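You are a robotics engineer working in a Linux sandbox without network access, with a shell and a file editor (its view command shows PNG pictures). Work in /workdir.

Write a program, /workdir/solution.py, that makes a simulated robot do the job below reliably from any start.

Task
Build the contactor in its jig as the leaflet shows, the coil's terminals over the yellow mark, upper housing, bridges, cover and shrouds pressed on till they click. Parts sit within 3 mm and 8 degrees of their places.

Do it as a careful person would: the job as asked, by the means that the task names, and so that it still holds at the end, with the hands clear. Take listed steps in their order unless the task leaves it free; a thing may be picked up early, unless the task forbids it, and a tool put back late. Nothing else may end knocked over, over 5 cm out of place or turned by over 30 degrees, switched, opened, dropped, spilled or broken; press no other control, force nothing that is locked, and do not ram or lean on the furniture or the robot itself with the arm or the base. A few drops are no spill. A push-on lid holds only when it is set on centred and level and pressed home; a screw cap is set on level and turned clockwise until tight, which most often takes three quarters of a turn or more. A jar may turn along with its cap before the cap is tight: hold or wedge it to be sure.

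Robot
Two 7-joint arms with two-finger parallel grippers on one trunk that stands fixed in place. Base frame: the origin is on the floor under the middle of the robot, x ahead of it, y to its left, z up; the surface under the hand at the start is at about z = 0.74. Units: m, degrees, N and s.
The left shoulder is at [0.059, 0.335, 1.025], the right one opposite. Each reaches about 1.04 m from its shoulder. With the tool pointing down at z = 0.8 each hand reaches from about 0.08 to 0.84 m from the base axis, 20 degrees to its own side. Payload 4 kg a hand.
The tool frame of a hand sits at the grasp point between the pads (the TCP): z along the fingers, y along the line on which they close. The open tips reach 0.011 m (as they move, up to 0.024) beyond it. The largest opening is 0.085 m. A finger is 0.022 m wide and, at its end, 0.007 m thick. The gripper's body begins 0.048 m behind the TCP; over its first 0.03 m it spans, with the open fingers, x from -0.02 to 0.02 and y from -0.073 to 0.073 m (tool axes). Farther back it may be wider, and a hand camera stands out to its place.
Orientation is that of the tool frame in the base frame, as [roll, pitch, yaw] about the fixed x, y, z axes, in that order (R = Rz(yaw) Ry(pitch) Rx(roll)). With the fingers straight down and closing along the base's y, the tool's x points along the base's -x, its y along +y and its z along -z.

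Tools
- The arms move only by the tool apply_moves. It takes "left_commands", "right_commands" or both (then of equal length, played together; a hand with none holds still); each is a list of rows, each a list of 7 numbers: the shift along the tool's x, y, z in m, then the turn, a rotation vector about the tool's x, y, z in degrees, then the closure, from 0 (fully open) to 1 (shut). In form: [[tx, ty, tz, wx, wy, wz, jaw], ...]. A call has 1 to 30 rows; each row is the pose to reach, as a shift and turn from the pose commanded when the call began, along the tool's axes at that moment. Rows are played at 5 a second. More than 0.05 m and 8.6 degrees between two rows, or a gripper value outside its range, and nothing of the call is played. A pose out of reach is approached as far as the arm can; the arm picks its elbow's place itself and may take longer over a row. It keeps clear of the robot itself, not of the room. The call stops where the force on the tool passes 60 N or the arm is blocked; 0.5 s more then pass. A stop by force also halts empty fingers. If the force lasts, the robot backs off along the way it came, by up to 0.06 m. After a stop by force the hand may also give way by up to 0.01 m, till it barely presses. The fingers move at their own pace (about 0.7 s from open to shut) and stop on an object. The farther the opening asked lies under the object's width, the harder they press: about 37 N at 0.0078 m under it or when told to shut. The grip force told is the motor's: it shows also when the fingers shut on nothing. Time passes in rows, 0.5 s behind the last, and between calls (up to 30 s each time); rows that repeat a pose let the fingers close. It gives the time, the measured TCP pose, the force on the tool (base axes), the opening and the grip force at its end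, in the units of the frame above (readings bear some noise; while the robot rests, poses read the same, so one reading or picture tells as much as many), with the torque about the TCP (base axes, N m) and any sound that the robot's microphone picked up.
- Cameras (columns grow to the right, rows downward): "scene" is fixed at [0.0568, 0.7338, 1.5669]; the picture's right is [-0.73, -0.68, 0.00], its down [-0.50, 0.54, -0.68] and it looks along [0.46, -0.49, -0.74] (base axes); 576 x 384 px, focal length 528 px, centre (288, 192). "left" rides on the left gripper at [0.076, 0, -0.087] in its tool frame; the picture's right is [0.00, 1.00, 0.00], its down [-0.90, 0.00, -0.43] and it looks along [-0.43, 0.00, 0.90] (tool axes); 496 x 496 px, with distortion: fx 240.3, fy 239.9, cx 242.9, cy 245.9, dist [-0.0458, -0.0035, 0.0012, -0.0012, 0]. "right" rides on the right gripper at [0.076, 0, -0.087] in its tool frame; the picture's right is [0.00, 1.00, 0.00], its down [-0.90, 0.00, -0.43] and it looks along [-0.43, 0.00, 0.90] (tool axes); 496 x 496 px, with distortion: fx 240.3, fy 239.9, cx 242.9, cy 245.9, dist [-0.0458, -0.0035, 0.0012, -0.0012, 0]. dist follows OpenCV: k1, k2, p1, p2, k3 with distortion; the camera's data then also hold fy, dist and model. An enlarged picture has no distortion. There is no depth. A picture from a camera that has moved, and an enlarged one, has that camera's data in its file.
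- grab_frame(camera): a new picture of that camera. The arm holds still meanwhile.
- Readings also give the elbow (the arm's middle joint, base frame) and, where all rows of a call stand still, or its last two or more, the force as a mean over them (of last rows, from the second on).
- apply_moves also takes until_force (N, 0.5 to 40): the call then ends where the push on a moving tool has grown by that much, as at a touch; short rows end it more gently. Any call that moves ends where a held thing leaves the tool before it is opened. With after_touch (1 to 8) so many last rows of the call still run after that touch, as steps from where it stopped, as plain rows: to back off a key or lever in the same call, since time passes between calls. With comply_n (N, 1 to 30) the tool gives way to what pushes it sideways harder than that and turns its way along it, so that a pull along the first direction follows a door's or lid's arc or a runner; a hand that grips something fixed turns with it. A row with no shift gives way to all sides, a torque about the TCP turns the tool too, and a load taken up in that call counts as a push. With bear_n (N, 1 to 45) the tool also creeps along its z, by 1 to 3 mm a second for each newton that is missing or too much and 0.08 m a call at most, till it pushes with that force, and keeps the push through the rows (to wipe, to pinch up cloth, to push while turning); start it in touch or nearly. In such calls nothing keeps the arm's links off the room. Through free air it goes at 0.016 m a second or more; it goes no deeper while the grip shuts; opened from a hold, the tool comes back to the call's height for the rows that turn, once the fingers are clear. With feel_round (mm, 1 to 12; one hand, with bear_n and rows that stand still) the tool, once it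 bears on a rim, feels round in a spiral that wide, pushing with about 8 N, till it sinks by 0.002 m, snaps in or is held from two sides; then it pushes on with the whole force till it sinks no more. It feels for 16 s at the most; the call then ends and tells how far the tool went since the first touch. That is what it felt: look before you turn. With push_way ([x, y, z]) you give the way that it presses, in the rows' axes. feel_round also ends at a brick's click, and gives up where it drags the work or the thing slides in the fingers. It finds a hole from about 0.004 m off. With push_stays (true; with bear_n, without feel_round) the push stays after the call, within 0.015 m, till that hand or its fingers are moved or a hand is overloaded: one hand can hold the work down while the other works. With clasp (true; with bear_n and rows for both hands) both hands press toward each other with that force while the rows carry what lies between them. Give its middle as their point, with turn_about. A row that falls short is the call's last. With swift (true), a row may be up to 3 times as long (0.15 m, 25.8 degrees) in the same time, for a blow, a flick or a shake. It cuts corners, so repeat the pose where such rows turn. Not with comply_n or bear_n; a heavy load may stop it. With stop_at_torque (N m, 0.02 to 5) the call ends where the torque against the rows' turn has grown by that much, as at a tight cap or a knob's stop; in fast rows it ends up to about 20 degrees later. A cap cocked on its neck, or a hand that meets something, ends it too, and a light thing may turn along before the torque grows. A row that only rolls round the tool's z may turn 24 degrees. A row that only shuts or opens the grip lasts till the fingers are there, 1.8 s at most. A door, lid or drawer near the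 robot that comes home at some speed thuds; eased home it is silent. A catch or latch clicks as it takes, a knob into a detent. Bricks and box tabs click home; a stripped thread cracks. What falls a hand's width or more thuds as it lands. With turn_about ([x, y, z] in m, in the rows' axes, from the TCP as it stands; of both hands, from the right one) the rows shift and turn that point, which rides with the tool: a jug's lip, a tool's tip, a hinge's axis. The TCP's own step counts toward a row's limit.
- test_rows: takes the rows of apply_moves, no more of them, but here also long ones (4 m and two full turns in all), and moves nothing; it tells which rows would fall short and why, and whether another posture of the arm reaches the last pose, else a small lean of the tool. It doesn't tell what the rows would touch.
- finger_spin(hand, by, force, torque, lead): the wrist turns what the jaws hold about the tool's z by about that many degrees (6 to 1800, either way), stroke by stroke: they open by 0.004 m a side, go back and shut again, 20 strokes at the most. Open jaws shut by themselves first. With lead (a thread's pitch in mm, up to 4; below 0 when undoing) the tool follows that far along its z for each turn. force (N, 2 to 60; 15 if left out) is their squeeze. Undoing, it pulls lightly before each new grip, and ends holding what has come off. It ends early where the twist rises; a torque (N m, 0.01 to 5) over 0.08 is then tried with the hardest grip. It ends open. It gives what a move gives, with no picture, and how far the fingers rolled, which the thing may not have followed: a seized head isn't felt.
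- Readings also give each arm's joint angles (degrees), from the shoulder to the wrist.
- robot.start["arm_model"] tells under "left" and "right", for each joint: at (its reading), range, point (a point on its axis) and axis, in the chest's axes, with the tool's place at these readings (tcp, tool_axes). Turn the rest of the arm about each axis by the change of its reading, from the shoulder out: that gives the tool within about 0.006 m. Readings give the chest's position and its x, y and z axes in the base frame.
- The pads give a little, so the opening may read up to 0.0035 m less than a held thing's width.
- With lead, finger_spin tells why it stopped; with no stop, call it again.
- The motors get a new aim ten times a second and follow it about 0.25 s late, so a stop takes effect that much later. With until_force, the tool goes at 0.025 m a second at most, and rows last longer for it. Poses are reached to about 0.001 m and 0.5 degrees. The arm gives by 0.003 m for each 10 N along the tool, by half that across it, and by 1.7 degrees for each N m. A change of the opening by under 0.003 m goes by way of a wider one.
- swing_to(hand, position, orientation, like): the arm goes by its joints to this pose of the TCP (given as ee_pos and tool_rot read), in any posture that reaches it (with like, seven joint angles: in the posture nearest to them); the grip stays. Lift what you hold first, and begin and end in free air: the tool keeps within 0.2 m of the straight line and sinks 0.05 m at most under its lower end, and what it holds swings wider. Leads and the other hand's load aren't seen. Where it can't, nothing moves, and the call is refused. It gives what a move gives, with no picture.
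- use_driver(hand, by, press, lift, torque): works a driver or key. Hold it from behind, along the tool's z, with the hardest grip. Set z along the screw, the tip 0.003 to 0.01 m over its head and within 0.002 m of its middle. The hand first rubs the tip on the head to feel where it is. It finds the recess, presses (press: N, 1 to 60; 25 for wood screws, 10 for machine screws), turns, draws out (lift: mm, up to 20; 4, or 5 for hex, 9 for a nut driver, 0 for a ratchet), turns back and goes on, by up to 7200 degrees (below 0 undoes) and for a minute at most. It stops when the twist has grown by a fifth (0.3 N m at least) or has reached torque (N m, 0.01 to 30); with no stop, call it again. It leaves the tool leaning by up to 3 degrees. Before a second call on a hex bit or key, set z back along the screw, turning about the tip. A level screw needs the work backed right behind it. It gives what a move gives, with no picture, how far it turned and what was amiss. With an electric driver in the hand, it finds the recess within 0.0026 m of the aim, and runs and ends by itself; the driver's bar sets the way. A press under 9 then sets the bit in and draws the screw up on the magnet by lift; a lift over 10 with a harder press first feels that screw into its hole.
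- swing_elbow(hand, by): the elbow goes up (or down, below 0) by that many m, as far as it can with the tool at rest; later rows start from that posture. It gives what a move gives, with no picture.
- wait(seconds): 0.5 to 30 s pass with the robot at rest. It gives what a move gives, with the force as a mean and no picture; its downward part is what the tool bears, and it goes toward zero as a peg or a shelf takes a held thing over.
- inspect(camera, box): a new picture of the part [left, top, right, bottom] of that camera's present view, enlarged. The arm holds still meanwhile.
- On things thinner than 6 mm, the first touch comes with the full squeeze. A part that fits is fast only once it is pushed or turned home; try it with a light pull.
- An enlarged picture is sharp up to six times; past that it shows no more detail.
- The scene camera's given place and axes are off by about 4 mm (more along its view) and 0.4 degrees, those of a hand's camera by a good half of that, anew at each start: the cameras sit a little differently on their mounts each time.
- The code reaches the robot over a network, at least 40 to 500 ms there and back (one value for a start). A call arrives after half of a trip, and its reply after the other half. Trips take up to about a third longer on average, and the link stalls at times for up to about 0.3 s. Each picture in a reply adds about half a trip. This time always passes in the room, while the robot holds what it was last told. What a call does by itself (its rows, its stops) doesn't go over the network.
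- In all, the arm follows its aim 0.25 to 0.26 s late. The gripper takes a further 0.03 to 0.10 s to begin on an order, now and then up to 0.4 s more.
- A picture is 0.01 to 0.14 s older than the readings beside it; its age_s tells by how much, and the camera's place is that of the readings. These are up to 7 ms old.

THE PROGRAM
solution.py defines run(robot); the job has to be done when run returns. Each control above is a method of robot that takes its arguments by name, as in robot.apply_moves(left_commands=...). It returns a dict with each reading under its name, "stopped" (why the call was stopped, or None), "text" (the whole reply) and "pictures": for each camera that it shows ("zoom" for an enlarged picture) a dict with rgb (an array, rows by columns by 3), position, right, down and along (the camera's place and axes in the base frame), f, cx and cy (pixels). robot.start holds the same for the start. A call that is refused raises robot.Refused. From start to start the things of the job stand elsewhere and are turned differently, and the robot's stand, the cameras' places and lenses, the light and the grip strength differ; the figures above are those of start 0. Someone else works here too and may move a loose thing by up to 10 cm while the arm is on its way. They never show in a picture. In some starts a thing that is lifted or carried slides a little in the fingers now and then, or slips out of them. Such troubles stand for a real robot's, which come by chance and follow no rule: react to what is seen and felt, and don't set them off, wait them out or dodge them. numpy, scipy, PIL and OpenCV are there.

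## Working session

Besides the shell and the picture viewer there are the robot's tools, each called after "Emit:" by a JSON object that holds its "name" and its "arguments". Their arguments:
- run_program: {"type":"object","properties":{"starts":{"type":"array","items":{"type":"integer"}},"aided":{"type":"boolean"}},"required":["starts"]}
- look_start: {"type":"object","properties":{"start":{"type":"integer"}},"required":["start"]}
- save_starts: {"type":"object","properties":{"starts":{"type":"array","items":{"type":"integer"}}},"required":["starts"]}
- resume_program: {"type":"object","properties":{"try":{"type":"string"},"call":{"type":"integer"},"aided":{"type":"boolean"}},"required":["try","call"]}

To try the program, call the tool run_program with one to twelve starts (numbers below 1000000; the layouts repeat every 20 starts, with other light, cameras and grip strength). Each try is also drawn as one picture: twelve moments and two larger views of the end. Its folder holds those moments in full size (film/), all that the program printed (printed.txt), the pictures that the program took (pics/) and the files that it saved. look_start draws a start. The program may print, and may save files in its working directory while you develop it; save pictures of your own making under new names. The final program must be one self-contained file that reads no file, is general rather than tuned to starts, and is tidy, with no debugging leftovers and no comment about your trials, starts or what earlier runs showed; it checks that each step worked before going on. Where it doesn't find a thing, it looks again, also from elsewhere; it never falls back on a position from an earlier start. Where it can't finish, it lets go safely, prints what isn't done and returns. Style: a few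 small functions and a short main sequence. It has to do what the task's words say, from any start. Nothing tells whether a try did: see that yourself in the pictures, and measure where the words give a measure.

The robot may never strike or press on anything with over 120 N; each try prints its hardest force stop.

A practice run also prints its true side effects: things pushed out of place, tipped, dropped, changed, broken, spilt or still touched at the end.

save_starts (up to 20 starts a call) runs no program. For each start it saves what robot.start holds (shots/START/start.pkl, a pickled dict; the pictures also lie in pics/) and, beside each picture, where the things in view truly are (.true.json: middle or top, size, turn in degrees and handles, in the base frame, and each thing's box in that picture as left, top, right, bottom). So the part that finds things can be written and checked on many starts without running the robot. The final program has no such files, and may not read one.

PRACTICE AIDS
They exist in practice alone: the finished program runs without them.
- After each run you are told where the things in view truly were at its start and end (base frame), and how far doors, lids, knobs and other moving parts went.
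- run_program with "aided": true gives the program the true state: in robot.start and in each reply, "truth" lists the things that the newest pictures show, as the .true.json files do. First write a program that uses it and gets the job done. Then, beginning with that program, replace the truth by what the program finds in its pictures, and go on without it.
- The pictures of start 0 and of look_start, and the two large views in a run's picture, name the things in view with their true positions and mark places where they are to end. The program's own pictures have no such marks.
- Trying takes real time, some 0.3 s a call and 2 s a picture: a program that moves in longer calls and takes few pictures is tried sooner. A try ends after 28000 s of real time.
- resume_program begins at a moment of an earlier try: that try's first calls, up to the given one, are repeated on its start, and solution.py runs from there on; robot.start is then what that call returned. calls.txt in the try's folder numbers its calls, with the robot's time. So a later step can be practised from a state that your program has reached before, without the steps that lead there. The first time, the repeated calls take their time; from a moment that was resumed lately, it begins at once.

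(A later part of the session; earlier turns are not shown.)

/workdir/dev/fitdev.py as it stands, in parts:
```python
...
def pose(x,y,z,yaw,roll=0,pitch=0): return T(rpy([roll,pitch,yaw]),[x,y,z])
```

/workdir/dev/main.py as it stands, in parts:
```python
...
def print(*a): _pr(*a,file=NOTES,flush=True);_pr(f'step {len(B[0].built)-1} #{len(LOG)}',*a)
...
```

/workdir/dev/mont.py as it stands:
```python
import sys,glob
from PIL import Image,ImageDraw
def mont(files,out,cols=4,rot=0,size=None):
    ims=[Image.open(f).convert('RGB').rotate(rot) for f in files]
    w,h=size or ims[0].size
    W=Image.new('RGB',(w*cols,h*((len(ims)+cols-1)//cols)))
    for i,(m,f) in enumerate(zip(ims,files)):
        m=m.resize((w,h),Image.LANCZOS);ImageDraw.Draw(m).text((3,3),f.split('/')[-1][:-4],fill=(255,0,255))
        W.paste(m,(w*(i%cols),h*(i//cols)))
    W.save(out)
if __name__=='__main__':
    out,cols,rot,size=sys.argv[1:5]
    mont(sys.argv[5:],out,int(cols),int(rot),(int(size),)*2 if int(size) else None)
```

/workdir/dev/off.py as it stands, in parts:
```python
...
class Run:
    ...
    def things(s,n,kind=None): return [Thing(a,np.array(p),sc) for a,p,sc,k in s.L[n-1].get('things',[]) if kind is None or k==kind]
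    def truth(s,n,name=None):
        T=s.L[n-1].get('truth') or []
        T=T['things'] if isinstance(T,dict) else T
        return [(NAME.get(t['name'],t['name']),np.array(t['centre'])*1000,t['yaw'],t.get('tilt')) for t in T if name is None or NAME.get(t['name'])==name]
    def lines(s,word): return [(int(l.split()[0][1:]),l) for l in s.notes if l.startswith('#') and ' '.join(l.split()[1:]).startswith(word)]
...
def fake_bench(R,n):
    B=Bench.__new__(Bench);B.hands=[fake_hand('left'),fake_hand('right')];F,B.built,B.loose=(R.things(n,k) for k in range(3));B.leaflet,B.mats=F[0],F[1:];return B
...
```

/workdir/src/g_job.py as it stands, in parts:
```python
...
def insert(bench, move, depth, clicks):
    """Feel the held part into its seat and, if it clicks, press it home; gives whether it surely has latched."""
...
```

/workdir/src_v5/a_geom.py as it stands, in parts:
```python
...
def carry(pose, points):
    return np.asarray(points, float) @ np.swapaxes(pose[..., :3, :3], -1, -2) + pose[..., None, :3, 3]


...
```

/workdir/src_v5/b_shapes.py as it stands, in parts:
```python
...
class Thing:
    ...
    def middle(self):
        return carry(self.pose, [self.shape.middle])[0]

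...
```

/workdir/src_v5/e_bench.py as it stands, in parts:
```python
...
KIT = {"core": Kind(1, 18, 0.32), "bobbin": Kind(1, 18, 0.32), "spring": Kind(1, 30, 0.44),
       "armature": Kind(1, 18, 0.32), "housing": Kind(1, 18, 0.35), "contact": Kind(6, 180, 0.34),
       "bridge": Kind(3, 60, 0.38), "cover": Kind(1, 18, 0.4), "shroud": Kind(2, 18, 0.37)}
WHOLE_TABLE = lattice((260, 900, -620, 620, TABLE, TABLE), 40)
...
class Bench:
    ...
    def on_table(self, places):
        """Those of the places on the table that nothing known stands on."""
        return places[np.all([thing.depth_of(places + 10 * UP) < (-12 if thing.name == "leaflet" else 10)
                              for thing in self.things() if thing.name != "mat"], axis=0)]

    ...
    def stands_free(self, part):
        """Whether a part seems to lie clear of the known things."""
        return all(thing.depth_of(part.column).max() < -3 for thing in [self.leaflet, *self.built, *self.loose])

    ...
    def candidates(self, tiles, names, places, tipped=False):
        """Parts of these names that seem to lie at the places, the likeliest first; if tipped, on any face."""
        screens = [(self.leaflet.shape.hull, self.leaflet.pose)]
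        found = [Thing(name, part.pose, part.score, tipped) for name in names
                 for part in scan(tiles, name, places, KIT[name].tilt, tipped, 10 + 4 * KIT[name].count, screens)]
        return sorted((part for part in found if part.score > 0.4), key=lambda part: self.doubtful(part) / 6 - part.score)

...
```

```bash
cd /workdir; grep -v "  step" runs/032_start16/notes.txt | cut -c1-250 | head -120; cat dev/zs.py; cat dev/off.py
```

```text
#0 swung [-0.5 -1.  -0.8  0.  -0.   0.3] -36.70
#10 swung [-1.4  1.8  1.1  0.  -0.1 -0.2] -37.30
#11 swung [ 1.7  0.4  0.8 -0.   0.2 -0.1] -17.10
#16 swung [ 1.   0.2  0.1 -0.2  0.1 -0.1] -37.80
#20 swung [-0.4  1.2  1.   0.1  0.  -0.1] -19.60
#28 swung [-3.5 -1.9  1.3  0.1  0.1  0.1] 37.10
#36 (<base 0.62 (589.9 -24.8 769.7) yaw -90.0 tilt 0.0>) ([ 0.3  2.2 -6.1 -0.1 -0.2  0. ] [ 1.2  2.3  0.8  0.3  0.1 -0.3]) ((cover 0.69) (housing 0.66) (armature 0.60) (bobbin 0.55) (shroud 0.77) (bridge 0.75) (shroud 0.73) (bridge 0.73) (bridge 0.71
#36 == 0 core 124.40
#38 flat 740.00 0.47 0.48
#38 close <core 0.64 (483.9 70.2 753.6) yaw 169.4 tilt 0.9> <core 0.47 (483.7 69.9 754.8) yaw 170.4 tilt 0.0>
#38 plan True (left 2.19 13.40 [[0. 0. 8.]] 0.00 0.00)
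#39 last look 0.63 0.48
#39 picked 14.10 13.40 [-0.2 -0.5 -0.2] [-0.3  0.1 -0.6 -0.1  0.4 -0.1]
#41 in hand 14.10 -5.40 0.50 0.43
Trying again: the core has slid in the fingers
#41 set down [ 0.8 -0.5 -0.1  0.2  0.1  0.1] [-0.2  0.5  0.1]
#43 flat 748.00 0.45 0.44
#43 close <core 1.00 (497.8 181.2 762.7) yaw 80.1 tilt 0.2> <core 0.45 (497.9 181.2 762.8) yaw 78.3 tilt 0.0>
#43 plan True (left 2.19 13.40 [[0. 0. 8.]] 0.00 0.00)
#44 last look 0.68 0.47
#44 picked 14.00 13.40 [0.5 0.4 0.9] [-0.   0.1 -1.1  0.   0.2 -0.1]
#45 ! 204.90 None stopped in row 11 (left hand): the held thing left the tool; the commanded pose is now the
#45 FELL SHORT [ 46.  -27.1   8.5   0.   -0.1  -3.6] [ 18.9  50.7 -25.3  69.   21.1  64.7  48.7] (652.62 69.21 -56.01 -55.83) [589.9 -24.5 844.4] clock: 204.9 left_ee_pos: [0.5658, 0.0231, 0.8527] left_tool_rot: [180.0, -0.3, -93.6] left_ft_force: [-
Trying again: the left hand was stopped (stopped in row 11 (left hand): the held thing left the tool; the commanded pose is now the measured one)
#45 lost <core 0.00 (565.8 22.8 835.3) yaw 86.4 tilt 0.1> 0.30
#46 search core [546.1  68.7 754.7] 1 47
#48 flat 740.00 0.31 0.32
#48 close <core 0.64 (565.4 70.0 750.0) yaw 87.1 tilt 87.4> <core 0.31 (564.8 70.0 746.7) yaw 86.8 tilt 90.0>
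#50 flat 740.00 0.12 0.27
#50 close <core 0.63 (566.8 94.2 774.3) yaw 97.7 tilt 91.3> <core 0.27 (557.5 96.4 760.7) yaw -2.3 tilt 17.3>
#70 search core [546.1  68.7 754.7] 18 505
#70 swung [-0.8  1.4 -5.5 -0.2 -0.1  0.1] 36.40
#72 flat 740.00 0.31 0.46
#72 close <core 0.64 (564.1 68.0 752.3) yaw 84.2 tilt 89.5> <core 0.46 (563.9 67.4 753.4) yaw 86.2 tilt 89.7>
#72 plan False (left 79.62 51.60 [[ 0.   5.4 21.4]] 60.00 20.00)
#73 last look 0.55 0.66
#73 picked 52.10 51.60 [-0.3  0.1  2.2] [ 0.5 -0.1 -0.1 -0.1 -0.3  0.1]
#74 set down [-0.3  0.3 -0.  -0.2 -0.1  0.2] [-0.7 -0.2  0.1]
#74 swung [-0.2  1.6 -2.5  0.1 -0.1  0.1] -18.50
#76 flat 748.00 0.45 0.49
#76 close <core 1.00 (496.6 175.9 766.7) yaw -18.9 tilt 19.8> <core 0.45 (500.2 180.0 762.7) yaw 162.8 tilt 0.0>
#76 plan True (left 2.19 13.40 [[0. 0. 8.]] 0.00 0.00)
#77 last look 0.72 0.65
#77 picked 13.90 13.40 [0.8 0.  0.3] [ 0.5  0.4  0.9  0.   0.1 -0. ]
#79 in hand 13.90 0.00 0.64 0.64
#79 down (0 0) [-0.2 -0.6 -1.1  0.1 -0.1  0.1] [-1.3  2.   6.2]
#81 placed 0.55 [ 0.2  0.2  0.4  0.7  0.3 -0.1]
#81 == 1 bobbin 357.50
#81 host core 0.54 [ 0.4  0.   0.   0.   0.  -0.1]
#83 yellow 147.27 0.00
#83 flat 740.00 0.53 0.54
#83 close <bobbin 0.55 (771.3 374.3 758.2) yaw 89.7 tilt 9.2> <bobbin 0.53 (769.1 373.6 756.0) yaw 90.4 tilt 0.0>
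#83 plan True (left 7.41 44.10 [[ 0.  -1.1 15. ]] 0.00 0.00)
#84 last look 0.74 0.41
#84 picked 44.90 44.10 [ 0.1 -0.8  0.3] [ 0.7 -0.2 -0.5 -0.   0.1  0.2]
#86 in hand 44.90 0.00 0.82 0.82
#86 down (0 0) [ 0.5  0.3 -0.3 -0.1  0.  -0.3] [-1.6  1.2  5.8]
#88 placed 0.61 [ 1.   0.4  0.5  0.1 -0.1 -0.4]
#88 == 2 spring 410.20
#88 host bobbin 0.58 [ 0.8  0.2 -0.   0.   0.  -0.3]
#90 flat 740.00 0.59 0.59
#90 close <spring 0.64 (379.1 182.9 747.0) yaw 0.8 tilt 3.1> <spring 0.59 (378.4 183.2 746.0) yaw 3.5 tilt 0.0>
#90 plan True (left 15.06 24.80 [[0.1 0.  5.2]] 7.50 0.00)
#91 last look 0.01 1.40
Trying again: the spring is no longer where it was
#92 search spring [378.4 183.2 746. ] 1 49
#94 flat 748.00 0.29 0.39
#94 close <spring 0.77 (427.5 181.7 763.4) yaw 176.9 tilt 85.7> <spring 0.29 (429.3 194.2 760.4) yaw 0.8 tilt 90.0>
#96 flat 748.00 0.25 0.59
#96 close <spring 0.76 (427.8 269.1 761.8) yaw 177.4 tilt 85.9> <spring 0.59 (428.0 257.8 745.3) yaw -70.5 tilt 81.7>
#96 plan False (left 170.81 12.00 [[ 7.5 -1.   6. ]] 90.00 90.00)
#97 last look 0.85 1.64
#97 picked 0.00 12.00 [ 0.1 -0.2  0.4] [-0.4 -0.5 -0.3  0.2 -0.1  0.1]
Trying again: the fingers missed the spring
#99 flat 748.00 0.13 0.39
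#99 close <spring 0.59 (428.0 257.8 745.3) yaw -70.5 tilt 81.7> <spring 0.39 (425.8 242.0 757.2) yaw -168.3 tilt 107.1>
#100 search spring [428.  257.8 745.3] 1 49
#102 flat 748.00 0.13 0.36
#102 close <spring 0.79 (429.0 181.9 763.1) yaw 6.3 tilt 88.5> <spring 0.36 (425.8 187.6 757.1) yaw -169.9 tilt 105.4>
#104 flat 748.00 0.11 0.35
#104 close <spring 0.76 (428.7 266.8 754.4) yaw -6.1 tilt 87.4> <spring 0.35 (425.5 252.9 757.2) yaw -177.4 tilt 104.4>
#106 flat 748.00 0.16 0.36
#106 close <spring 0.76 (428.4 197.4 752.6) yaw -3.2 tilt 93.2> <spring 0.36 (426.3 188.1 754.4) yaw -174.3 tilt 107.3>
#108 flat 748.00 0.14 0.38
#108 close <spring 0.74 (428.3 216.8 749.8) yaw 2.4 tilt 87.6> <spring 0.38 (426.7 210.7 752.0) yaw 164.6 tilt 106.6>
#128 search spring [428.  257.8 745.3] 18 505
#128 swung [ 0.7 -2.2  0.8  0.  -0.4 -0.2] 35.70
#130 flat 748.00 0.33 0.42
#130 close <spring 0.73 (428.1 213.0 750.0) yaw -162.4 tilt 95.9> <spring 0.33 (429.3 219.7 760.4) yaw 0.5 tilt 90.0>
#132 flat 748.00 0.40 0.51
#132 close <spring 0.72 (427.0 -239.8 767.5) yaw -178.4 tilt 96.6> <spring 0.51 (429.8 -247.8 752.8) yaw -72.8 tilt 91.2>
#132 plan False (right 69.11 24.80 [[4.8 0.  2.1]] 52.50 20.00)
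#133 last look 0.11 1.96
Trying again: the spring is no longer where it was
#134 search spring [ 429.8 -247.8  752.8] 1 49
#136 flat 748.00 0.38 0.54
#136 close <spring 0.81 (430.4 -290.2 749.9) yaw 0.7 tilt 86.4> <spring 0.54 (429.9 -306.0 750.9) yaw 62.3 tilt 99.0>
#136 plan False (right 167.45 12.00 [[ 4.  -0.5  6. ]] 90.00 90.00)
#137 last look 0.84 1.04
#137 picked 0.00 12.00 [ 0.3  0.6 -0.5] [-0.  -0.2  0.8 -0.1  0.2  0.1]
Trying again: the fingers missed the spring
#139 flat 748.00 0.21 0.38
#139 close <spring 0.54 (429.9 -306.0 750.9) yaw 62.3 tilt 99.0> <spring 0.38 (428.9 -296.8 752.0) yaw -125.8 tilt 110.8>
#140 search spring [ 429.9 -306.   750.9] 1 49
#142 flat 748.00 0.21 0.32
#142 close <spring 0.78 (430.3 -241.3 764.8) yaw 0.6 tilt 88.0> <spring 0.32 (432.6 -251.4 760.3) yaw -58.2 tilt 80.6>
#144 flat 748.00 0.17 0.35
#144 close <spring 0.76 (430.2 -326.2 763.1) yaw 1.4 tilt 86.9> <spring 0.35 (432.1 -318.3 755.3) yaw -15.4 tilt 73.4>
#146 flat 748.00 0.18 0.39
#146 close <spring 0.72 (429.7 -283.7 755.9) yaw 7.0 tilt 86.7> <spring 0.39 (428.9 -274.8 751.4) yaw -128.3 tilt 110.9>
#148 flat 748.00 0.22 0.36
#148 close <spring 0.72 (429.8 -304.4 753.1) yaw -77.8 tilt 87.9> <spring 0.36 (429.2 -296.9 751.3) yaw -127.8 tilt 112.4>
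#168 search spring [ 429.9 -306.   750.9] 18 505
#170 flat 748.00 0.40 0.51
#170 close <spring 0.75 (429.0 -269.4 757.0) yaw -158.1 tilt 95.5> <spring 0.51 (430.0 -263.2 753.9) yaw -75.8 tilt 88.0>
#170 plan False (right 164.51 12.00 [[-1.7 -0.2  6. ]] 90.00 90.00)
#171 last look 0.74 4.98
Trying again: the spring is no longer where it was
#172 search spring [ 430.  -263.2  753.9] 1 49
#174 flat 748.00 0.22 0.41
import sys,glob
sys.path.insert(0,'/workdir/dev')
from mont import mont
from PIL import Image,ImageDraw
run=sys.argv[1];cols=int(sys.argv[2]);size=int(sys.argv[3])
F=sorted(glob.glob(f'/workdir/runs/{run}/pics/*zoom.png'),key=lambda f:int(f.split('/')[-1].split('_')[0]))
N=[]
for a in sys.argv[4:]:
    if '-' in a: x,y=map(int,a.split('-'));N+=list(range(x,y+1))
    else: N.append(int(a))
W=Image.new('RGB',(size*cols,size*((len(N)+cols-1)//cols)))
for i,n in enumerate(N):
    m=Image.open(F[n-1]).convert('RGB').point(lambda v:255*(v/255)**.75).resize((size,size),Image.LANCZOS);ImageDraw.Draw(m).text((3,3),f'#{n}',fill=(255,0,255))
    W.paste(m,(size*(i%cols),size*(i//cols)))
W.save('/tmp/z.png')
"""offline harness"""
import sys,pickle,time;sys.path.insert(0,'/workdir/dev')
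import tools,json,glob
from types import SimpleNamespace as NS
def note(*a): pass
class _L(list):
    def __getitem__(s,k): return {}
LOG=_L();CLOCK=[0]
for f in sorted(glob.glob('/workdir/src/[a-g]_*.py')): exec(compile(open(f).read(),f,'exec'))
np.set_printoptions(precision=2,suppress=True,linewidth=170)
NAME={'magnet core':'core','blue bobbin':'bobbin','return spring':'spring','red armature':'armature','fixed contact':'contact','upper housing':'housing','contact bridge':'bridge','arc cover':'cover','terminal shroud':'shroud','lower housing':'base'}
Thing.__repr__=lambda t:f"<{t.name} {t.score:.2f} ({t.middle[0]:.1f} {t.middle[1]:.1f} {t.middle[2]:.1f}) yaw {bearing(t.pose[:3,0]):.1f} tilt {t.tilt:.1f}>"
class Run:
    def __init__(s,run):
        s.name=run;s.dir='/workdir/runs/'+run;s.L=json.load(open(s.dir+'/log.json'))['log'];s.notes=open(s.dir+'/notes.txt').read().split('\n')
        s.F=sorted(glob.glob(s.dir+'/pics/*zoom.png'),key=lambda f:int(f.split('/')[-1].split('_')[0]))
        s.mount={l['side']:np.array(l['mount']) for l in s.L}
    def __getitem__(s,n):
        l=s.L[n-1];h=NS(side=l['side'],mount=s.mount[l['side']],white=np.array(l['white']),pose=np.array(l['tool']),width=l['width'])
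        v=View(h,tools.load(s.F[n-1]));v.log=l;v.n=n;return v
    def things(s,n,kind=None): return [Thing(a,np.array(p),sc) for a,p,sc,k in s.L[n-1].get('things',[]) if kind is None or k==kind]
    def truth(s,n,name=None):
        T=s.L[n-1].get('truth') or []
        T=T['things'] if isinstance(T,dict) else T
        return [(NAME.get(t['name'],t['name']),np.array(t['centre'])*1000,t['yaw'],t.get('tilt')) for t in T if name is None or NAME.get(t['name'])==name]
    def lines(s,word): return [(int(l.split()[0][1:]),l) for l in s.notes if l.startswith('#') and ' '.join(l.split()[1:]).startswith(word)]
def draw(v,items,gamma=.7,k=1,r=10):
    im=(255*(v.rgb/255.)**gamma).astype(np.uint8);im=cv2.resize(im,None,fx=k,fy=k,interpolation=cv2.INTER_CUBIC)
    for it in items:
        sh,ps=(it.shape,it.pose) if isinstance(it,Thing) else it[:2];M=inv(v.camera)@ps;q=v.pixels(carry(M,sh.edges[~hidden(sh.edges,inv(M)[:3,3],sh.boxes)]))
        for p in q[(abs(q)<3000).all(1)]: cv2.circle(im,tuple(int(c) for c in ((p+.5)*k-.5)*16),r,(0,255,0),-1,cv2.LINE_AA,4)
    cv2.putText(im,f'#{v.n}',(3,14),0,.5,(255,0,255),1)
    return im
def sheet(ims,cols=4,size=400,out='/tmp/z.png'):
    ims=[cv2.resize(m,(size,size),interpolation=cv2.INTER_AREA) for m in ims];ims+=[ims[0]*0]*(-len(ims)%cols)
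    cv2.imwrite(out,np.vstack([np.hstack(ims[i:i+cols]) for i in range(0,len(ims),cols)])[...,::-1])
def fake_hand(side):
    h=Hand.__new__(Hand);h.side=side;h.sign=1 if side=='left' else -1;h.shoulder=np.array([60,335*h.sign,1025]);return h
def fake_bench(R,n):
    B=Bench.__new__(Bench);B.hands=[fake_hand('left'),fake_hand('right')];F,B.built,B.loose=(R.things(n,k) for k in range(3));B.leaflet,B.mats=F[0],F[1:];return B
def showm(m): return m and f"{m.hand.side} cost {m.cost:.1f} w {m.grasp.width:.1f} tip {carry(m.hold,[UP*tip_reach(m.grasp.width)])[0]} pitch {angle(m.hold[:3,2],-UP):.0f} lean {angle((m.start@m.hold)[:3,2],-UP):.0f}->{angle((m.goal@m.hold)[:3,2],-UP):.0f} goal tilt {angle(m.goal[:3,2],UP):.0f}"
import re
def recal(R):
    jig0=R.things(21,1)[0];first=R.lines('== 0')[0][0]
    for side in ('right','left'):
        V=[R[n] for n in range(1,first+1) if R.L[n-1]['side']==side];h=V[0].hand
        for v in V: v.hand=h
        h.mount=MOUNT;V=[v for v in V if v.f>250 and v.off_middle([jig0.middle])<.9]
        calibrate(h,V,jig0);R.mount[side]=h.mount
def parse(l): return [(m[0],float(m[1]),np.array(list(map(float,m[2].split()))),float(m[3]),float(m[4])) for m in re.findall(r'<(\w+) (\S+) \(([^)]*)\) yaw (\S+) tilt ([^>]+)>',l)]
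```

```bash
cd /workdir; cat src/c_vision.py
```

```text
# ------------------------------------------------------------------ vision

BINS = 12
MARGIN = 40
CLOSE = (3, 2.2, 1.6, 1.2, 0.9, 0.7, 0.6)
FREE = np.diag([0.3, 0.3, 0.3, 0.05, 0.05, 0.05])


class View:
    """An enlarged picture of a hand's camera."""

    def __init__(self, hand, picture):
        self.hand, self.tool, self.rgb = hand, hand.pose, picture["rgb"]
        self.f, self.centre = picture["f"], np.array([picture["cx"], picture["cy"]])
        self.size = np.array(self.rgb.shape[1::-1])

    @property
    def camera(self):
        return self.tool @ self.hand.mount

    def pixels(self, points):
        """Where points given in the camera's axes show."""
        return self.centre + self.f * points[..., :2] / np.maximum(points[..., 2:], 1)

    def off_middle(self, points):
        """How far from the picture's middle points show; 1 at its rim."""
        return abs(2 * self.pixels(carry(inv(self.camera), points)) / self.size - 1).max(-1)

    def screened(self, points, screens):
        """Which points lie behind the screens, given as (boxes, pose)."""
        behind = np.zeros(len(points), bool)
        for boxes, pose in screens:
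            local = carry(inv(pose), np.vstack([points[~behind], self.camera[:3, 3]]))
            behind[~behind] = hidden(local[:-1], local[-1], boxes)
        return behind

    @lru_cache(16)
    def blurred(self, sigma):
        return cv2.GaussianBlur(np.sqrt(self.rgb / np.float32(255) + 0.01), (0, 0), sigma)

    def colours(self):
        """A mask for each of the COLOURS."""
        red, green, blue = np.moveaxis(np.log((cv2.blur(self.rgb, (3, 3)) + 8.0) / (self.hand.white + 8)), 2, 0)
        tone = np.dstack([np.degrees(np.arctan2(green - blue, red - green)), np.hypot(green - blue, red - green), green])
        return [cv2.inRange(tone, span[::2], span[1::2]) / np.float32(255) for span in COLOURS.values()]

    @lru_cache(48)
    def cues(self, cell):
        """Coarse maps, so many pixels to a cell, of edges in BINS directions and of colours."""
        sigma = max(0.7, cell / 4)
        gx, gy = (cv2.Scharr(self.blurred(sigma), -1, *way, scale=sigma / 32) for way in ((1, 0), (0, 1)))
        power, cos, sin = (part.sum(2) for part in (gx * gx + gy * gy, gy * gy - gx * gx, -2 * gx * gy))
        ways = [np.maximum(cos * np.cos(a) + sin * np.sin(a), 0) ** 2 / (power + 0.014 ** 2) ** 2
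                for a in np.linspace(0, 2 * np.pi, BINS, endpoint=False, dtype=np.float32)]
        maps = np.array([cv2.resize(m, None, fx=1 / cell, fy=1 / cell, interpolation=cv2.INTER_AREA)
                         for m in ways + self.colours()])
        maps[:BINS] -= maps[:BINS].mean(0)
        maps = np.array([cv2.GaussianBlur(cv2.dilate(m, np.ones((3, 3))), (0, 0), 0.8) for m in maps])
        maps[BINS:] = 2 * maps[BINS:] - 2
        return np.pad(np.int8(maps * 60), [(0, 0)] + 2 * [(2 * MARGIN,) * 2])

    def rate(self, shape, poses, shifts, grain):
        """How well the shape matches at each pose, moved by each shift, to within about the grain."""
        to_camera = inv(self.camera)
        local = to_camera @ poses
        middle = carry(local[0], [shape.middle])
        cell = max(2, round(grain * self.f / middle[0, 2]))
        maps = self.cues(cell)
        sight = ((inv(local)[:, :3, 3] - shape.middle) @ SIGHTS.T).argmax(1)
        edges, faces = (sample[sight] for sample in shape.samples)
        at = self.pixels(carry(local, np.hstack([shape.edges[edges], shape.faces[faces]])))
        way = self.pixels(carry(local, shape.edges[edges] + shape.along[edges])) - at[:, :edges.shape[1]]
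        layer = np.hstack([np.rint(np.arctan2(way[..., 1], way[..., 0]) * BINS / np.pi) % BINS, BINS + shape.paint[faces]])
        at = np.clip((at + 0.5) // cell + 2 * MARGIN, MARGIN, np.array(maps.shape[:0:-1]) - MARGIN - 1)
        moved = np.rint((self.pixels(middle + shifts @ to_camera[:3, :3].T) - self.pixels(middle)) / cell)
        index = (layer * maps[0].size + at @ [1, maps.shape[2]]).astype(int)
        offset = (np.clip(moved, -MARGIN, MARGIN) @ [1, maps.shape[2]]).astype(int)
        return np.array([maps.take(row[:, None] + offset).sum(0, np.int16) for row in index]) / (60 * edges.shape[1])

    def edge_near(self, at, normal, reach):
        """Offset along each normal of the best edge within reach (in pixels), and its strength from 0 to 1."""
        sigma = max(0.8, round(reach / 4) / 2)
        steps, pitch = np.linspace(-reach, reach, 25, retstep=True)
        lines = at[:, None] + steps[:, None] * normal[:, None]
        aside = 2.5 * sigma * normal[:, None, ::-1] * [1, -1]
        profile = sum(cv2.remap(self.blurred(sigma), np.float32(lines + k * aside), None, cv2.INTER_LINEAR,
                                borderMode=cv2.BORDER_REPLICATE) for k in (-1, 0, 1))
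        slope = norm(profile[:, 2:] - profile[:, :-2], axis=2) * sigma / (6 * pitch)
        before, here, after = slope[:, :-2], slope[:, 1:-1], slope[:, 2:]
        peak = here * ((here > before) & (here >= after))
        offset = steps[2:-2] + pitch * np.clip((before - after) / (2 * (before - 2 * here + after) - 1e-9), -0.5, 0.5)
        best = np.arange(len(at)), (peak / (peak + 0.03) * np.exp(-1.5 * (steps[2:-2] / reach) ** 2)).argmax(1)
        return offset[best], peak[best] ** 2 / (peak[best] ** 2 + 0.012 ** 2)

    def terms(self, shape, pose, reach, screens=()):
        """Rows for each edge point that shows: its miss, its weight, and how it follows the shape and the camera."""
        local = inv(self.camera) @ pose
        points, along = carry(local, shape.edges), shape.along @ local[:3, :3].T
        at, plane = self.pixels(points), np.cross(unit(points), along)
        shown = (norm(plane, axis=1) > 0.3) & (at > 3).all(1) & (at < self.size - 4).all(1)
        shown[shown] = ~self.screened(carry(pose, shape.edges[shown]), [(shape.boxes, pose), *screens])
        if shown.sum() < 5:
            return np.zeros((0, 14))
        points, at, plane = points[shown], at[shown], unit(plane[shown])
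        offset, weight = self.edge_near(at, unit(plane[:, :2]), reach * self.f / points[:, 2].mean())
        miss = offset * norm(plane[:, :2], axis=1) * points[:, 2] / self.f
        push = plane @ local[:3, :3]
        return np.c_[miss, weight, push, np.radians(np.cross(shape.edges[shown] - shape.middle, push)),
                     -plane, np.radians(np.cross(plane, points))]


def solve(terms, reach, stiffness):
    """The step that best removes the misses, caring little for those that do not agree."""
    miss, slopes, step = terms[:, 0], terms[:, 2:2 + len(stiffness)], np.zeros(len(stiffness))
    for _ in range(5):
        weighted = slopes.T * terms[:, 1] / (1 + ((miss - slopes @ step) / (0.3 * reach)) ** 2)
        step = np.linalg.solve(weighted @ slopes + stiffness, weighted @ miss)
    return step


def nudged(shape, pose, step):
    """The pose after a step about the shape's middle."""
    return pose @ frame(*shape.middle) @ twist(step) @ frame(*-shape.middle)


def refine(views, shape, pose, reaches=CLOSE, screens=(), stiffness=FREE):
    """The pose near by that fits the pictures best, and the share of the shape's edges that are then found."""
    for reach in reaches:
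        terms = np.vstack([view.terms(shape, pose, reach, screens) for view in views])
        pose = nudged(shape, pose, solve(terms, reach, stiffness))
    return pose, terms[:, 1] @ np.exp(-(2 * terms[:, 0] / reach) ** 2) / (len(terms) + 5)


def confined(way):
    """A stiffness that allows no shift along a direction, and no turn but about it."""
    across = np.outer(way, way)
    return FREE + 1e6 * np.block([[across, 0 * across], [0 * across, np.eye(3) - across]])


@cache
def attitudes(shape, tilt, grain, tipped=False):
    """Poses of the shape with its lowest point at the origin: upright or, if tipped, on any face; tilted up to so much."""
    step = min(24, np.degrees(3.5 * grain / shape.radius))
    poses = [frame(yaw=yaw) for yaw in np.arange(0, 360 / shape.turns, step / 1.5)]
    faces = shape.ups if tipped else UP[None]
    for up in [*faces[faces[:, 2] < 1], *sphere(step)[1:]]:
        if angle(faces, up).min() <= tilt + 0.1 and bearing(up) % 360 < 360 / shape.turns:
            poses += [frame(yaw=yaw) @ raised(up) for yaw in np.arange(0, 360, step)]
    poses = np.array(poses)
    poses[:, :2, 3] = -carry(poses, [shape.middle])[:, 0, :2]
    poses[:, 2, 3] = -carry(poses, shape.corners)[..., 2].min(1)
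    return poses


def best_poses(views, shape, poses, shifts, grain, count=1):
    """The shifted poses that match the pictures best, as (score, pose), no two turned alike."""
    scores = sum(view.rate(shape, poses, shifts, grain) for view in views) / len(views)
    tops, found = scores.max(1), []
    for _ in range(count):
        k = tops.argmax()
        found.append((tops[k], shifted(poses[k], shifts[scores[k].argmax()])))
        tops[np.einsum("nij,ij->n", poses[:, :3, :3], poses[k, :3, :3]) > 2.7] = -1
    return found


def judged(views, name, pose, reaches=CLOSE, screens=(), stiffness=FREE):
    """The thing that fits the pictures near a pose, scored by its edges and colours."""
    shape = SHAPES[name]
    pose, share = refine(views, shape, pose, reaches, screens, stiffness)
    match = np.mean([view.rate(shape, pose[None], np.zeros((1, 3)), reaches[-1]) for view in views])
    return Thing(name, pose, (share + match) / 2)


def ranked(things):
    return sorted(things, key=lambda thing: -thing.score)


def scan_large(views, name, turns, places, grain):
    """Likely poses of something that spans several pictures, given its turns and places 25 mm apart."""
    shifts = lattice((-10, 10, -10, 10, 0, 0), grain)
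    found = []
    for place in places:
        near = sorted(views, key=lambda view: view.off_middle([place]))[:4]
        (score, pose), = best_poses(near, SHAPES[name], frame(*place) @ turns, shifts, grain)
        found.append(Thing(name, pose, score))
    return ranked(found)


def scan(tiles, name, places, tilt, tipped, count, screens=()):
    """Likely poses of a part in pictures from high up, given places 40 mm apart."""
    def search(place, views, turns, heights, count):
        shifts = lattice((-19.5, 19.5, -19.5, 19.5, *heights), (2.8, 2.8, 8))
        return best_poses(views, shape, frame(*place) @ turns, shifts, 1.4, count)

    shape, cells = SHAPES[name], []
    upright, tilted = attitudes(shape, 0, 1.6, tipped), attitudes(shape, tilt, 1.6, tipped)
    aside = np.array([tile.off_middle(places) + tile.screened(places, screens) for tile in tiles]).T
    for place, off in zip(places, aside):
        views = [tiles[k] for k in np.argsort(off)[:2] if off[k] < max(0.9, off.min() + 0.01)]
        if off.min() < 1:
            cells.append((search(place, views[:1], upright, (4, 4), 1)[0][0], place, views))
    return ranked(judged(views, name, pose, CLOSE[:5]) for _, place, views in sorted(cells, key=lambda cell: -cell[0])[:count]
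                  for _, pose in search(place, views, tilted, (0, 8), 3))


def laid_flat(shape, pose, floor):
    """The pose turned onto its nearest face and set on a floor."""
    up = pose[2, :3]
    level = nudged(shape, pose, [0, 0, 0, *turning(shape.ups[(shape.ups @ up).argmax()], up)])
    return shifted(level, UP * (floor - carry(level, shape.corners)[:, 2].min()))


def polished(views, thing, ways, stiffness=FREE):
    """The best of the fits that begin a step aside, since close edges are easily taken for each other."""
    return ranked([thing] + [judged(views, thing.name, shifted(thing.pose, way), CLOSE[3:], stiffness=stiffness)
                             for way in ways])[0]


def sharpened(views, thing):
    """The best fit within 3 mm and 8 degrees, found by trying all."""
    turns = np.array([nudged(thing.shape, thing.pose, [0, 0, 0, *turn]) for turn in lattice((-8, 8, -8, 8, -2, 2), 2)])
    (_, pose), = best_poses(views, thing.shape, turns, lattice((-3, 3) * 3, 1), 0.6)
    return ranked([thing, judged(views, thing.name, pose, CLOSE[3:])])[0]


def right_way_round(views, bobbin):
    """The bobbin as it is or turned half round, whichever has its terminals where the pictures show yellow."""
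    def yellow(pose):
        points = carry(pose, lattice((-12, 12, -27, -18, 27, 27), 1))
        masks = [view.colours()[list(COLOURS).index("yellow")] for view in views]
        return sum(cv2.remap(mask, np.float32([view.pixels(carry(inv(view.camera), points))]), None, cv2.INTER_LINEAR).sum()
                   for view, mask in zip(views, masks))

    note("yellow", yellow(bobbin.pose), yellow(bobbin.pose @ frame(yaw=180)))
    return judged(views, "bobbin", max((bobbin.pose, bobbin.pose @ frame(yaw=180)), key=yellow), CLOSE[3:])


def floor_under(part, mats):
    """The height of the floor that a part would lie flat on; None at a mat's edge, where it may lean."""
    def on_mat(points):
        return max(mat.depth_of(points * [1, 1, 0] + (TABLE + 4) * UP).max() for mat in mats)

    pose = laid_flat(part.shape, part.pose, TABLE)
    edges = carry(pose, part.shape.edges)
    if on_mat(carry(pose, [part.shape.mass_centre])) > 2:
        return TABLE + 8
    return TABLE if on_mat(edges[edges[:, 2] < TABLE + 8]) < -1 else None


def pin_down(views, part, tilt, mats):
    """A part that is known to within about 10 mm, measured from close pictures."""
    name, shape, foot = part.name, part.shape, carry(part.pose, part.shape.corners)[:, 2].min()
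    low, high = (foot - 22, foot + 12) if foot > TABLE + 20 else (TABLE - 1, TABLE + 9 + 8 * part.tipped)
    grain = max(1.0, shape.radius / 30)
    turns = frame(*part.middle[:2], (low + high) / 2) @ attitudes(shape, tilt, grain, part.tipped)
    shifts = lattice((-11, 11, -11, 11, (low - high) / 2, (high - low) / 2), 2 * grain)
    starts = best_poses(views, shape, turns, shifts, grain, 6)
    best = ranked(judged(views, name, pose) for _, pose in starts)[0]
    if name == "bobbin":
        best = right_way_round(views, best)
    best = polished(views, sharpened(views, best), 1.5 * sphere(60))
    floor = floor_under(best, mats)
    flat = [laid_flat(shape, best.pose, height) for height in ([floor] if floor else [TABLE, TABLE + 8])]
    flat = ranked(judged(views, name, pose, stiffness=confined(pose[2, :3])) for pose in flat)[0]
    flat = polished(views, flat, lattice((-1.2, 1.2, -1.2, 1.2, 0, 0), 1.2), confined(flat.pose[2, :3]))
    note("flat", floor, flat.score, best.score)
    return flat if flat.score > best.score - (0.1 if floor else 0) else best


def loose_terms(view, shape, pose):
    """Terms for a pose that may be 10 mm off, by way of the pose that fits this view alone."""
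    (_, own), = best_poses([view], shape, pose[None], lattice((-12, 12, -12, 12, 0, 0), 1), 1.5)
    own = refine([view], shape, own, CLOSE[:5])[0]
    terms = view.terms(shape, own, 1)
    terms[:, 0] += terms[:, 2:8] @ between(pose @ frame(*shape.middle), own @ frame(*shape.middle))
    return terms


def calibrate(hand, views, jig):
    """Correct the hand camera's place from pictures of the jig, and give the jig as this hand sees it."""
    pose = laid_flat(jig.shape, jig.pose, TABLE)
    for reach in (6, 4, 2, 1.5, 1, 1, 0.7, 0.7):
        terms = [loose_terms(view, jig.shape, pose) if reach > 3 else view.terms(jig.shape, pose, reach) for view in views]
        step = solve(np.vstack(terms), reach, block_diag(confined(UP), FREE))
        pose, hand.mount = nudged(jig.shape, pose, step[:6]), hand.mount @ twist(step[6:])
    return judged(views, jig.name, pose, CLOSE[-2:], stiffness=confined(UP))
```

```bash
cd /workdir; python dev/zs.py 032_start16 4 380 89-96 109 110 111 112; python - <<'E'
import sys;sys.path.insert(0,'dev')
from off import *
R=Run('032_start16')
for n in (90,91,92,96,100,128): print(n,R.truth(n,'spring'))
print([ (m, m.pose[:3,3]) for m in R.things(92,0)])
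E
```

```text
90 [('spring', array([379., 183., 746.]), 28.0, 0)]
91 [('spring', array([383., 248., 746.]), 30.0, 0)]
92 [('spring', array([383., 248., 746.]), 30.0, 0)]
96 [('spring', array([383., 248., 746.]), 30.0, 0)]
100 [('spring', array([383., 248., 746.]), 30.0, 0)]
128 [('spring', array([383., 248., 746.]), 30.0, 0)]
[(<leaflet 0.44 (930.0 -25.0 842.0) yaw -100.6 tilt 60.5>, array([799.9 ,  -0.59, 740.  ])), (<mat 0.41 (560.7 -284.7 744.0) yaw -89.9 tilt 0.0>, array([ 560.65, -284.74,  740.  ])), (<mat 0.41 (558.7 225.5 744.0) yaw -90.0 tilt 0.0>, array([558.67, 225.48, 740.  ]))]
```

View /tmp/z.png

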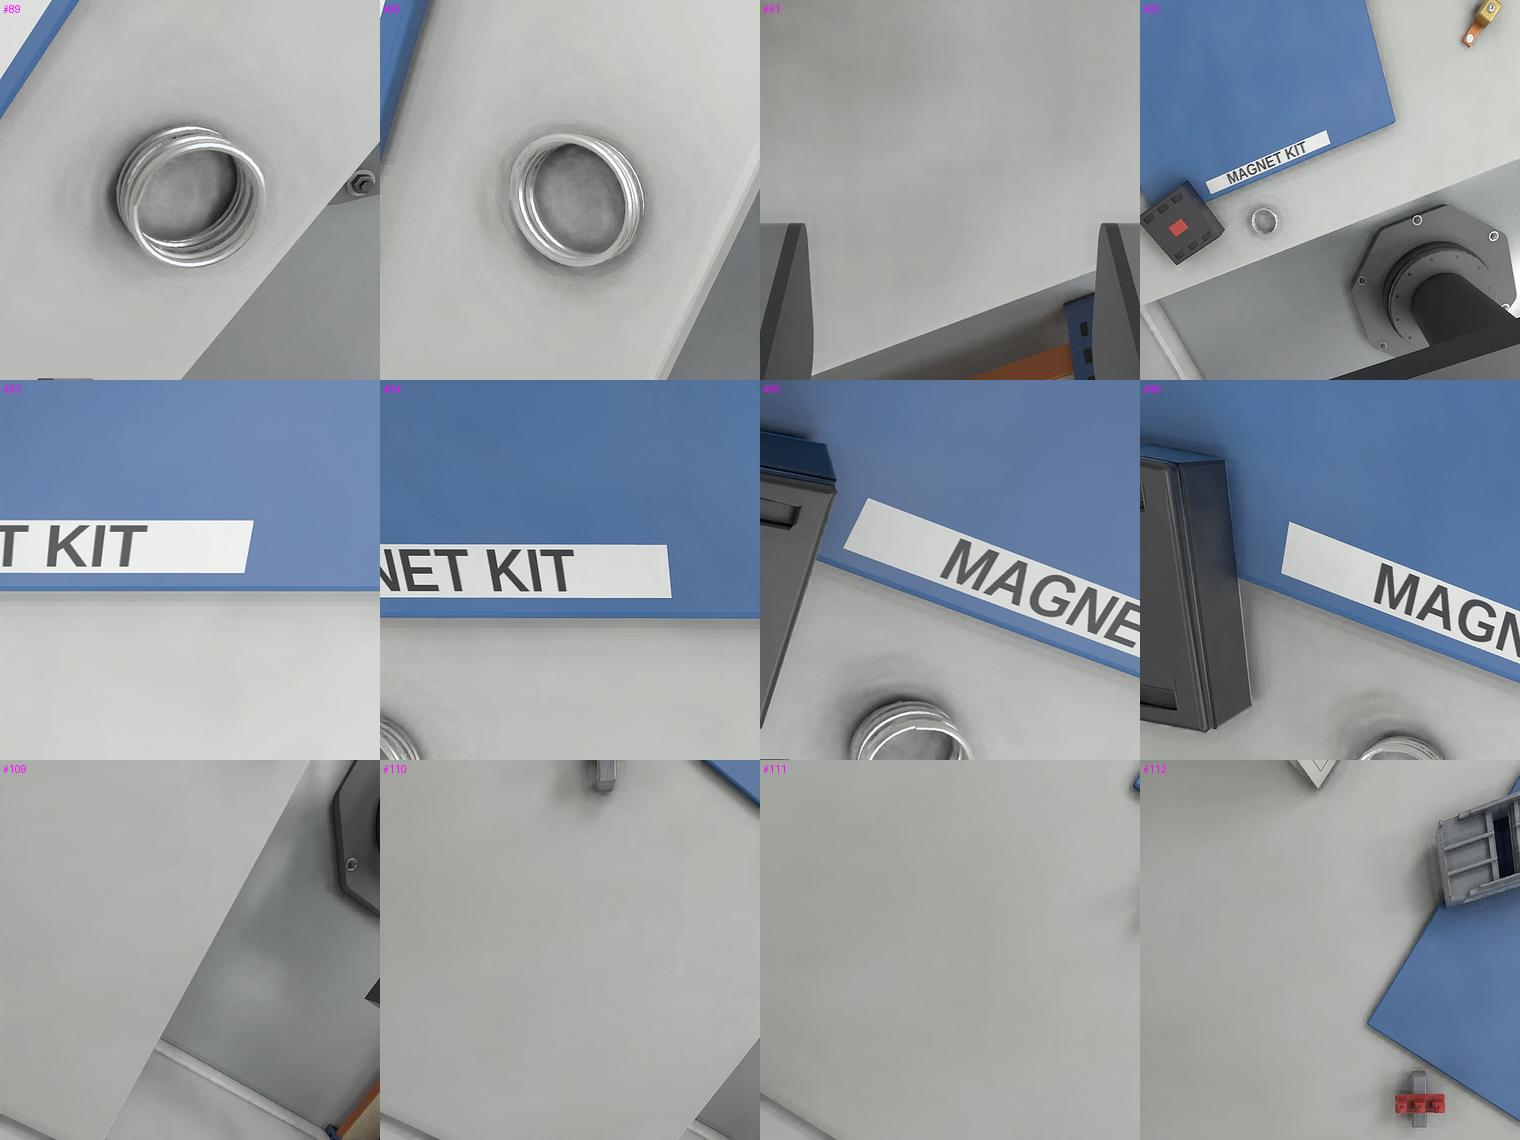

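```bash
cd /workdir; nproc; free -g | head -2; cat > dev/t_search.py <<'E'
import sys;sys.path.insert(0,'/workdir/dev')
from off import *
from multiprocessing import Pool
cv2.setNumThreads(1)
def job(run):
    R=Run(run);first=R.lines('== 0')[0][0];out=[]
    tiles=[R[n] for n in range(1,21)];tiles=[t for t in tiles if t.f>300]
    for t in tiles: t.hand.mount=R.mount[t.hand.side]
    for name in (sys.argv[1].split(',') if sys.argv[1]!='all' else KIT):
        B=fake_bench(R,first+1);B.misses=[];true=[p for p in B.loose if p.name==name];B.loose=[p for p in B.loose if p.name!=name]
        if len(true)>1: B.loose+=true[1:];true=true[:1]
        t0=time.time();tried=[]
        for p in B.candidates(tiles,[name],B.on_table(WHOLE_TABLE),True):
            if len(tried)<5 and B.stands_free(p) and all(norm(p.middle-q.middle)>12 for q in tried): tried.append(p)
        def tag(p):
            if norm((p.middle-true[0].middle)[:2])<14: return 'TRUE'
            s=min((carry(inv(m.pose),[p.middle])[0] for m in B.mats),key=norm)
            if abs(s[0])<66 and abs(s[1]+130)<14: return 'label'
            if abs(max(abs(s[0])-120,abs(s[1])-140))<12: return 'edge'
            return '(%d,%d)'%tuple(p.middle[:2])
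        out.append(f'{name:9}{run:12} '+'  '.join(f'{tag(p)}:{p.score:.2f}/{p.tilt:.0f}' for p in tried)+f'  {time.time()-t0:.0f}s')
    return out
runs=sys.argv[2:]
with Pool(4) as P: print('\n'.join(sorted(sum(P.map(job,runs,1),[]))))
E
timeout 560 python dev/t_search.py all 032_start5 032_start9 032_start10 032_start16 027_start3 027_start8 027_start11 027_start13
```

```text
2
               total        used        free      shared  buff/cache   available
Mem:               3           0           3           0           0           3
armature 027_start11  TRUE:0.55/10  36s
armature 027_start13  TRUE:0.60/3  35s
armature 027_start3   TRUE:0.56/1  32s
armature 027_start8   TRUE:0.54/2  38s
armature 032_start10  TRUE:0.56/3  36s
armature 032_start16  TRUE:0.60/1  36s
armature 032_start5   TRUE:0.57/3  33s
armature 032_start9   TRUE:0.56/1  32s
bobbin   027_start11  TRUE:0.66/180  21s
bobbin   027_start13  TRUE:0.66/178  (625,-239):0.45/166  21s
bobbin   027_start3   TRUE:0.64/177  TRUE:0.49/176  23s
bobbin   027_start8   TRUE:0.61/180  (726,-86):0.53/177  (496,451):0.42/166  22s
bobbin   032_start10  TRUE:0.64/174  (729,-329):0.56/169  (725,-334):0.46/172  (593,-131):0.41/180  (494,-128):0.40/164  25s
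bobbin   032_start16  TRUE:0.67/180  26s
bobbin   032_start5   TRUE:0.60/179  26s
bobbin   032_start9   TRUE:0.66/173  (577,-334):0.61/171  (339,-134):0.56/171  (578,-132):0.41/162  24s
bridge   027_start11  TRUE:0.75/1  label:0.56/104  label:0.55/77  label:0.53/103  label:0.48/104  16s
bridge   027_start13  TRUE:0.75/1  label:0.53/91  label:0.51/85  label:0.49/105  label:0.48/95  15s
bridge   027_start3   TRUE:0.75/175  label:0.49/108  label:0.49/60  label:0.48/110  label:0.47/110  16s
bridge   027_start8   TRUE:0.74/4  label:0.58/105  label:0.57/105  label:0.53/104  label:0.53/94  16s
bridge   032_start10  TRUE:0.76/6  label:0.52/110  label:0.51/104  label:0.49/95  label:0.45/92  17s
bridge   032_start16  TRUE:0.75/1  label:0.51/83  label:0.50/83  label:0.50/89  label:0.46/93  17s
bridge   032_start5   TRUE:0.72/1  label:0.53/98  label:0.49/83  label:0.48/83  label:0.47/79  17s
bridge   032_start9   TRUE:0.75/1  label:0.56/97  label:0.54/85  label:0.53/93  label:0.52/96  16s
contact  027_start11  TRUE:0.68/5  28s
contact  027_start13  TRUE:0.66/2  29s
contact  027_start3   TRUE:0.67/2  27s
contact  027_start8   TRUE:0.67/6  30s
contact  032_start10  TRUE:0.68/2  TRUE:0.48/86  30s
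contact  032_start16  TRUE:0.65/2  TRUE:0.60/89  30s
contact  032_start5   (385,-440):0.62/3  29s
contact  032_start9   TRUE:0.67/2  label:0.41/99  edge:0.40/95  27s
core     027_start11  TRUE:0.64/1  11s
core     027_start13  TRUE:0.63/1  label:0.61/1  label:0.56/83  label:0.50/5  label:0.48/3  11s
core     027_start3   TRUE:0.64/84  TRUE:0.59/1  (336,575):0.53/93  (324,576):0.50/166  label:0.49/4  12s
core     027_start8   TRUE:0.60/0  (391,-120):0.47/83  (392,-166):0.45/175  (383,-129):0.44/86  label:0.60/16  12s
core     032_start10  TRUE:0.59/2  14s
core     032_start16  TRUE:0.64/1  TRUE:0.52/77  label:0.59/11  label:0.57/86  label:0.43/1  14s
core     032_start5   TRUE:0.58/1  (336,591):0.49/93  (344,582):0.44/76  label:0.60/4  label:0.59/17  14s
core     032_start9   label:0.73/93  label:0.68/175  label:0.67/163  label:0.65/76  label:0.63/85  13s
cover    027_start11  TRUE:0.69/1  TRUE:0.65/179  (385,434):0.52/86  (385,234):0.51/86  (385,200):0.48/86  18s
cover    027_start13  (242,-118):0.61/82  TRUE:0.59/178  (243,259):0.53/94  edge:0.43/85  16s
cover    027_start3   TRUE:0.64/179  (292,102):0.57/95  (298,-98):0.54/93  (248,263):0.50/91  18s
cover    027_start8   TRUE:0.68/176  (244,-118):0.63/83  (292,98):0.58/95  (254,260):0.47/90  (312,80):0.42/97  17s
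cover    032_start10  TRUE:0.66/9  (244,-118):0.61/83  (385,436):0.51/86  (385,240):0.49/86  18s
cover    032_start16  TRUE:0.69/11  (298,-99):0.59/95  (295,99):0.57/95  (298,-99):0.53/93  (244,259):0.51/95  18s
cover    032_start5   (244,-118):0.60/82  TRUE:0.58/178  (341,314):0.58/93  (340,114):0.45/87  16s
cover    032_start9   TRUE:0.70/178  (249,-99):0.64/106  18s
housing  027_start11  TRUE:0.56/8  TRUE:0.42/89  edge:0.42/92  edge:0.42/83  TRUE:0.41/88  38s
housing  027_start13  TRUE:0.61/1  (290,44):0.41/80  35s
housing  027_start3   TRUE:0.67/1  (639,116):0.45/99  (331,116):0.43/87  (331,-60):0.43/87  (325,250):0.42/101  40s
housing  027_start8   TRUE:0.58/5  TRUE:0.42/12  TRUE:0.42/95  (283,85):0.41/103  (314,116):0.40/82  39s
housing  032_start10  TRUE:0.63/0  (508,240):0.42/101  46s
housing  032_start16  TRUE:0.66/0  46s
housing  032_start5   TRUE:0.58/5  (331,-60):0.44/87  (705,83):0.42/88  (331,115):0.41/87  (331,564):0.40/87  43s
housing  032_start9   TRUE:0.60/9  label:0.45/90  edge:0.42/103  43s
shroud   027_start11  TRUE:0.76/1  (591,-152):0.58/80  label:0.67/163  (588,-148):0.49/68  label:0.63/163  12s
shroud   027_start13  TRUE:0.79/8  TRUE:0.67/164  (597,-153):0.50/90  label:0.64/172  (748,-39):0.47/83  15s
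shroud   027_start3   TRUE:0.75/6  label:0.61/176  label:0.60/170  label:0.60/166  label:0.59/178  17s
shroud   027_start8   TRUE:0.74/4  (830,-199):0.50/108  label:0.64/163  label:0.62/171  (577,88):0.42/90  14s
shroud   032_start10  TRUE:0.77/1  TRUE:0.68/172  (874,248):0.48/106  TRUE:0.46/7  label:0.62/164  17s
shroud   032_start16  TRUE:0.77/6  TRUE:0.64/165  label:0.68/179  (326,609):0.49/169  label:0.65/165  17s
shroud   032_start5   TRUE:0.79/1  TRUE:0.62/165  label:0.64/166  label:0.63/177  label:0.62/178  17s
shroud   032_start9   TRUE:0.75/2  TRUE:0.54/164  edge:0.53/98  label:0.66/168  edge:0.49/98  16s
spring   027_start11  label:0.73/75  TRUE:0.64/3  2s
spring   027_start13  label:0.76/89  label:0.72/92  label:0.70/88  label:0.68/90  label:0.61/91  2s
spring   027_start3   label:0.74/98  label:0.63/85  label:0.62/85  label:0.62/93  label:0.60/72  2s
spring   027_start8   label:0.77/75  label:0.72/106  TRUE:0.59/2  label:0.53/70  label:0.53/87  2s
spring   032_start10  label:0.77/75  label:0.72/106  TRUE:0.68/5  label:0.61/90  (520,240):0.50/96  2s
spring   032_start16  label:0.76/96  label:0.75/85  label:0.73/84  label:0.71/94  label:0.64/87  2s
spring   032_start5   label:0.76/99  label:0.73/85  label:0.72/96  label:0.71/85  TRUE:0.70/3  2s
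spring   032_start9   label:0.75/82  label:0.74/85  label:0.74/85  label:0.71/94  label:0.66/87  2s
```

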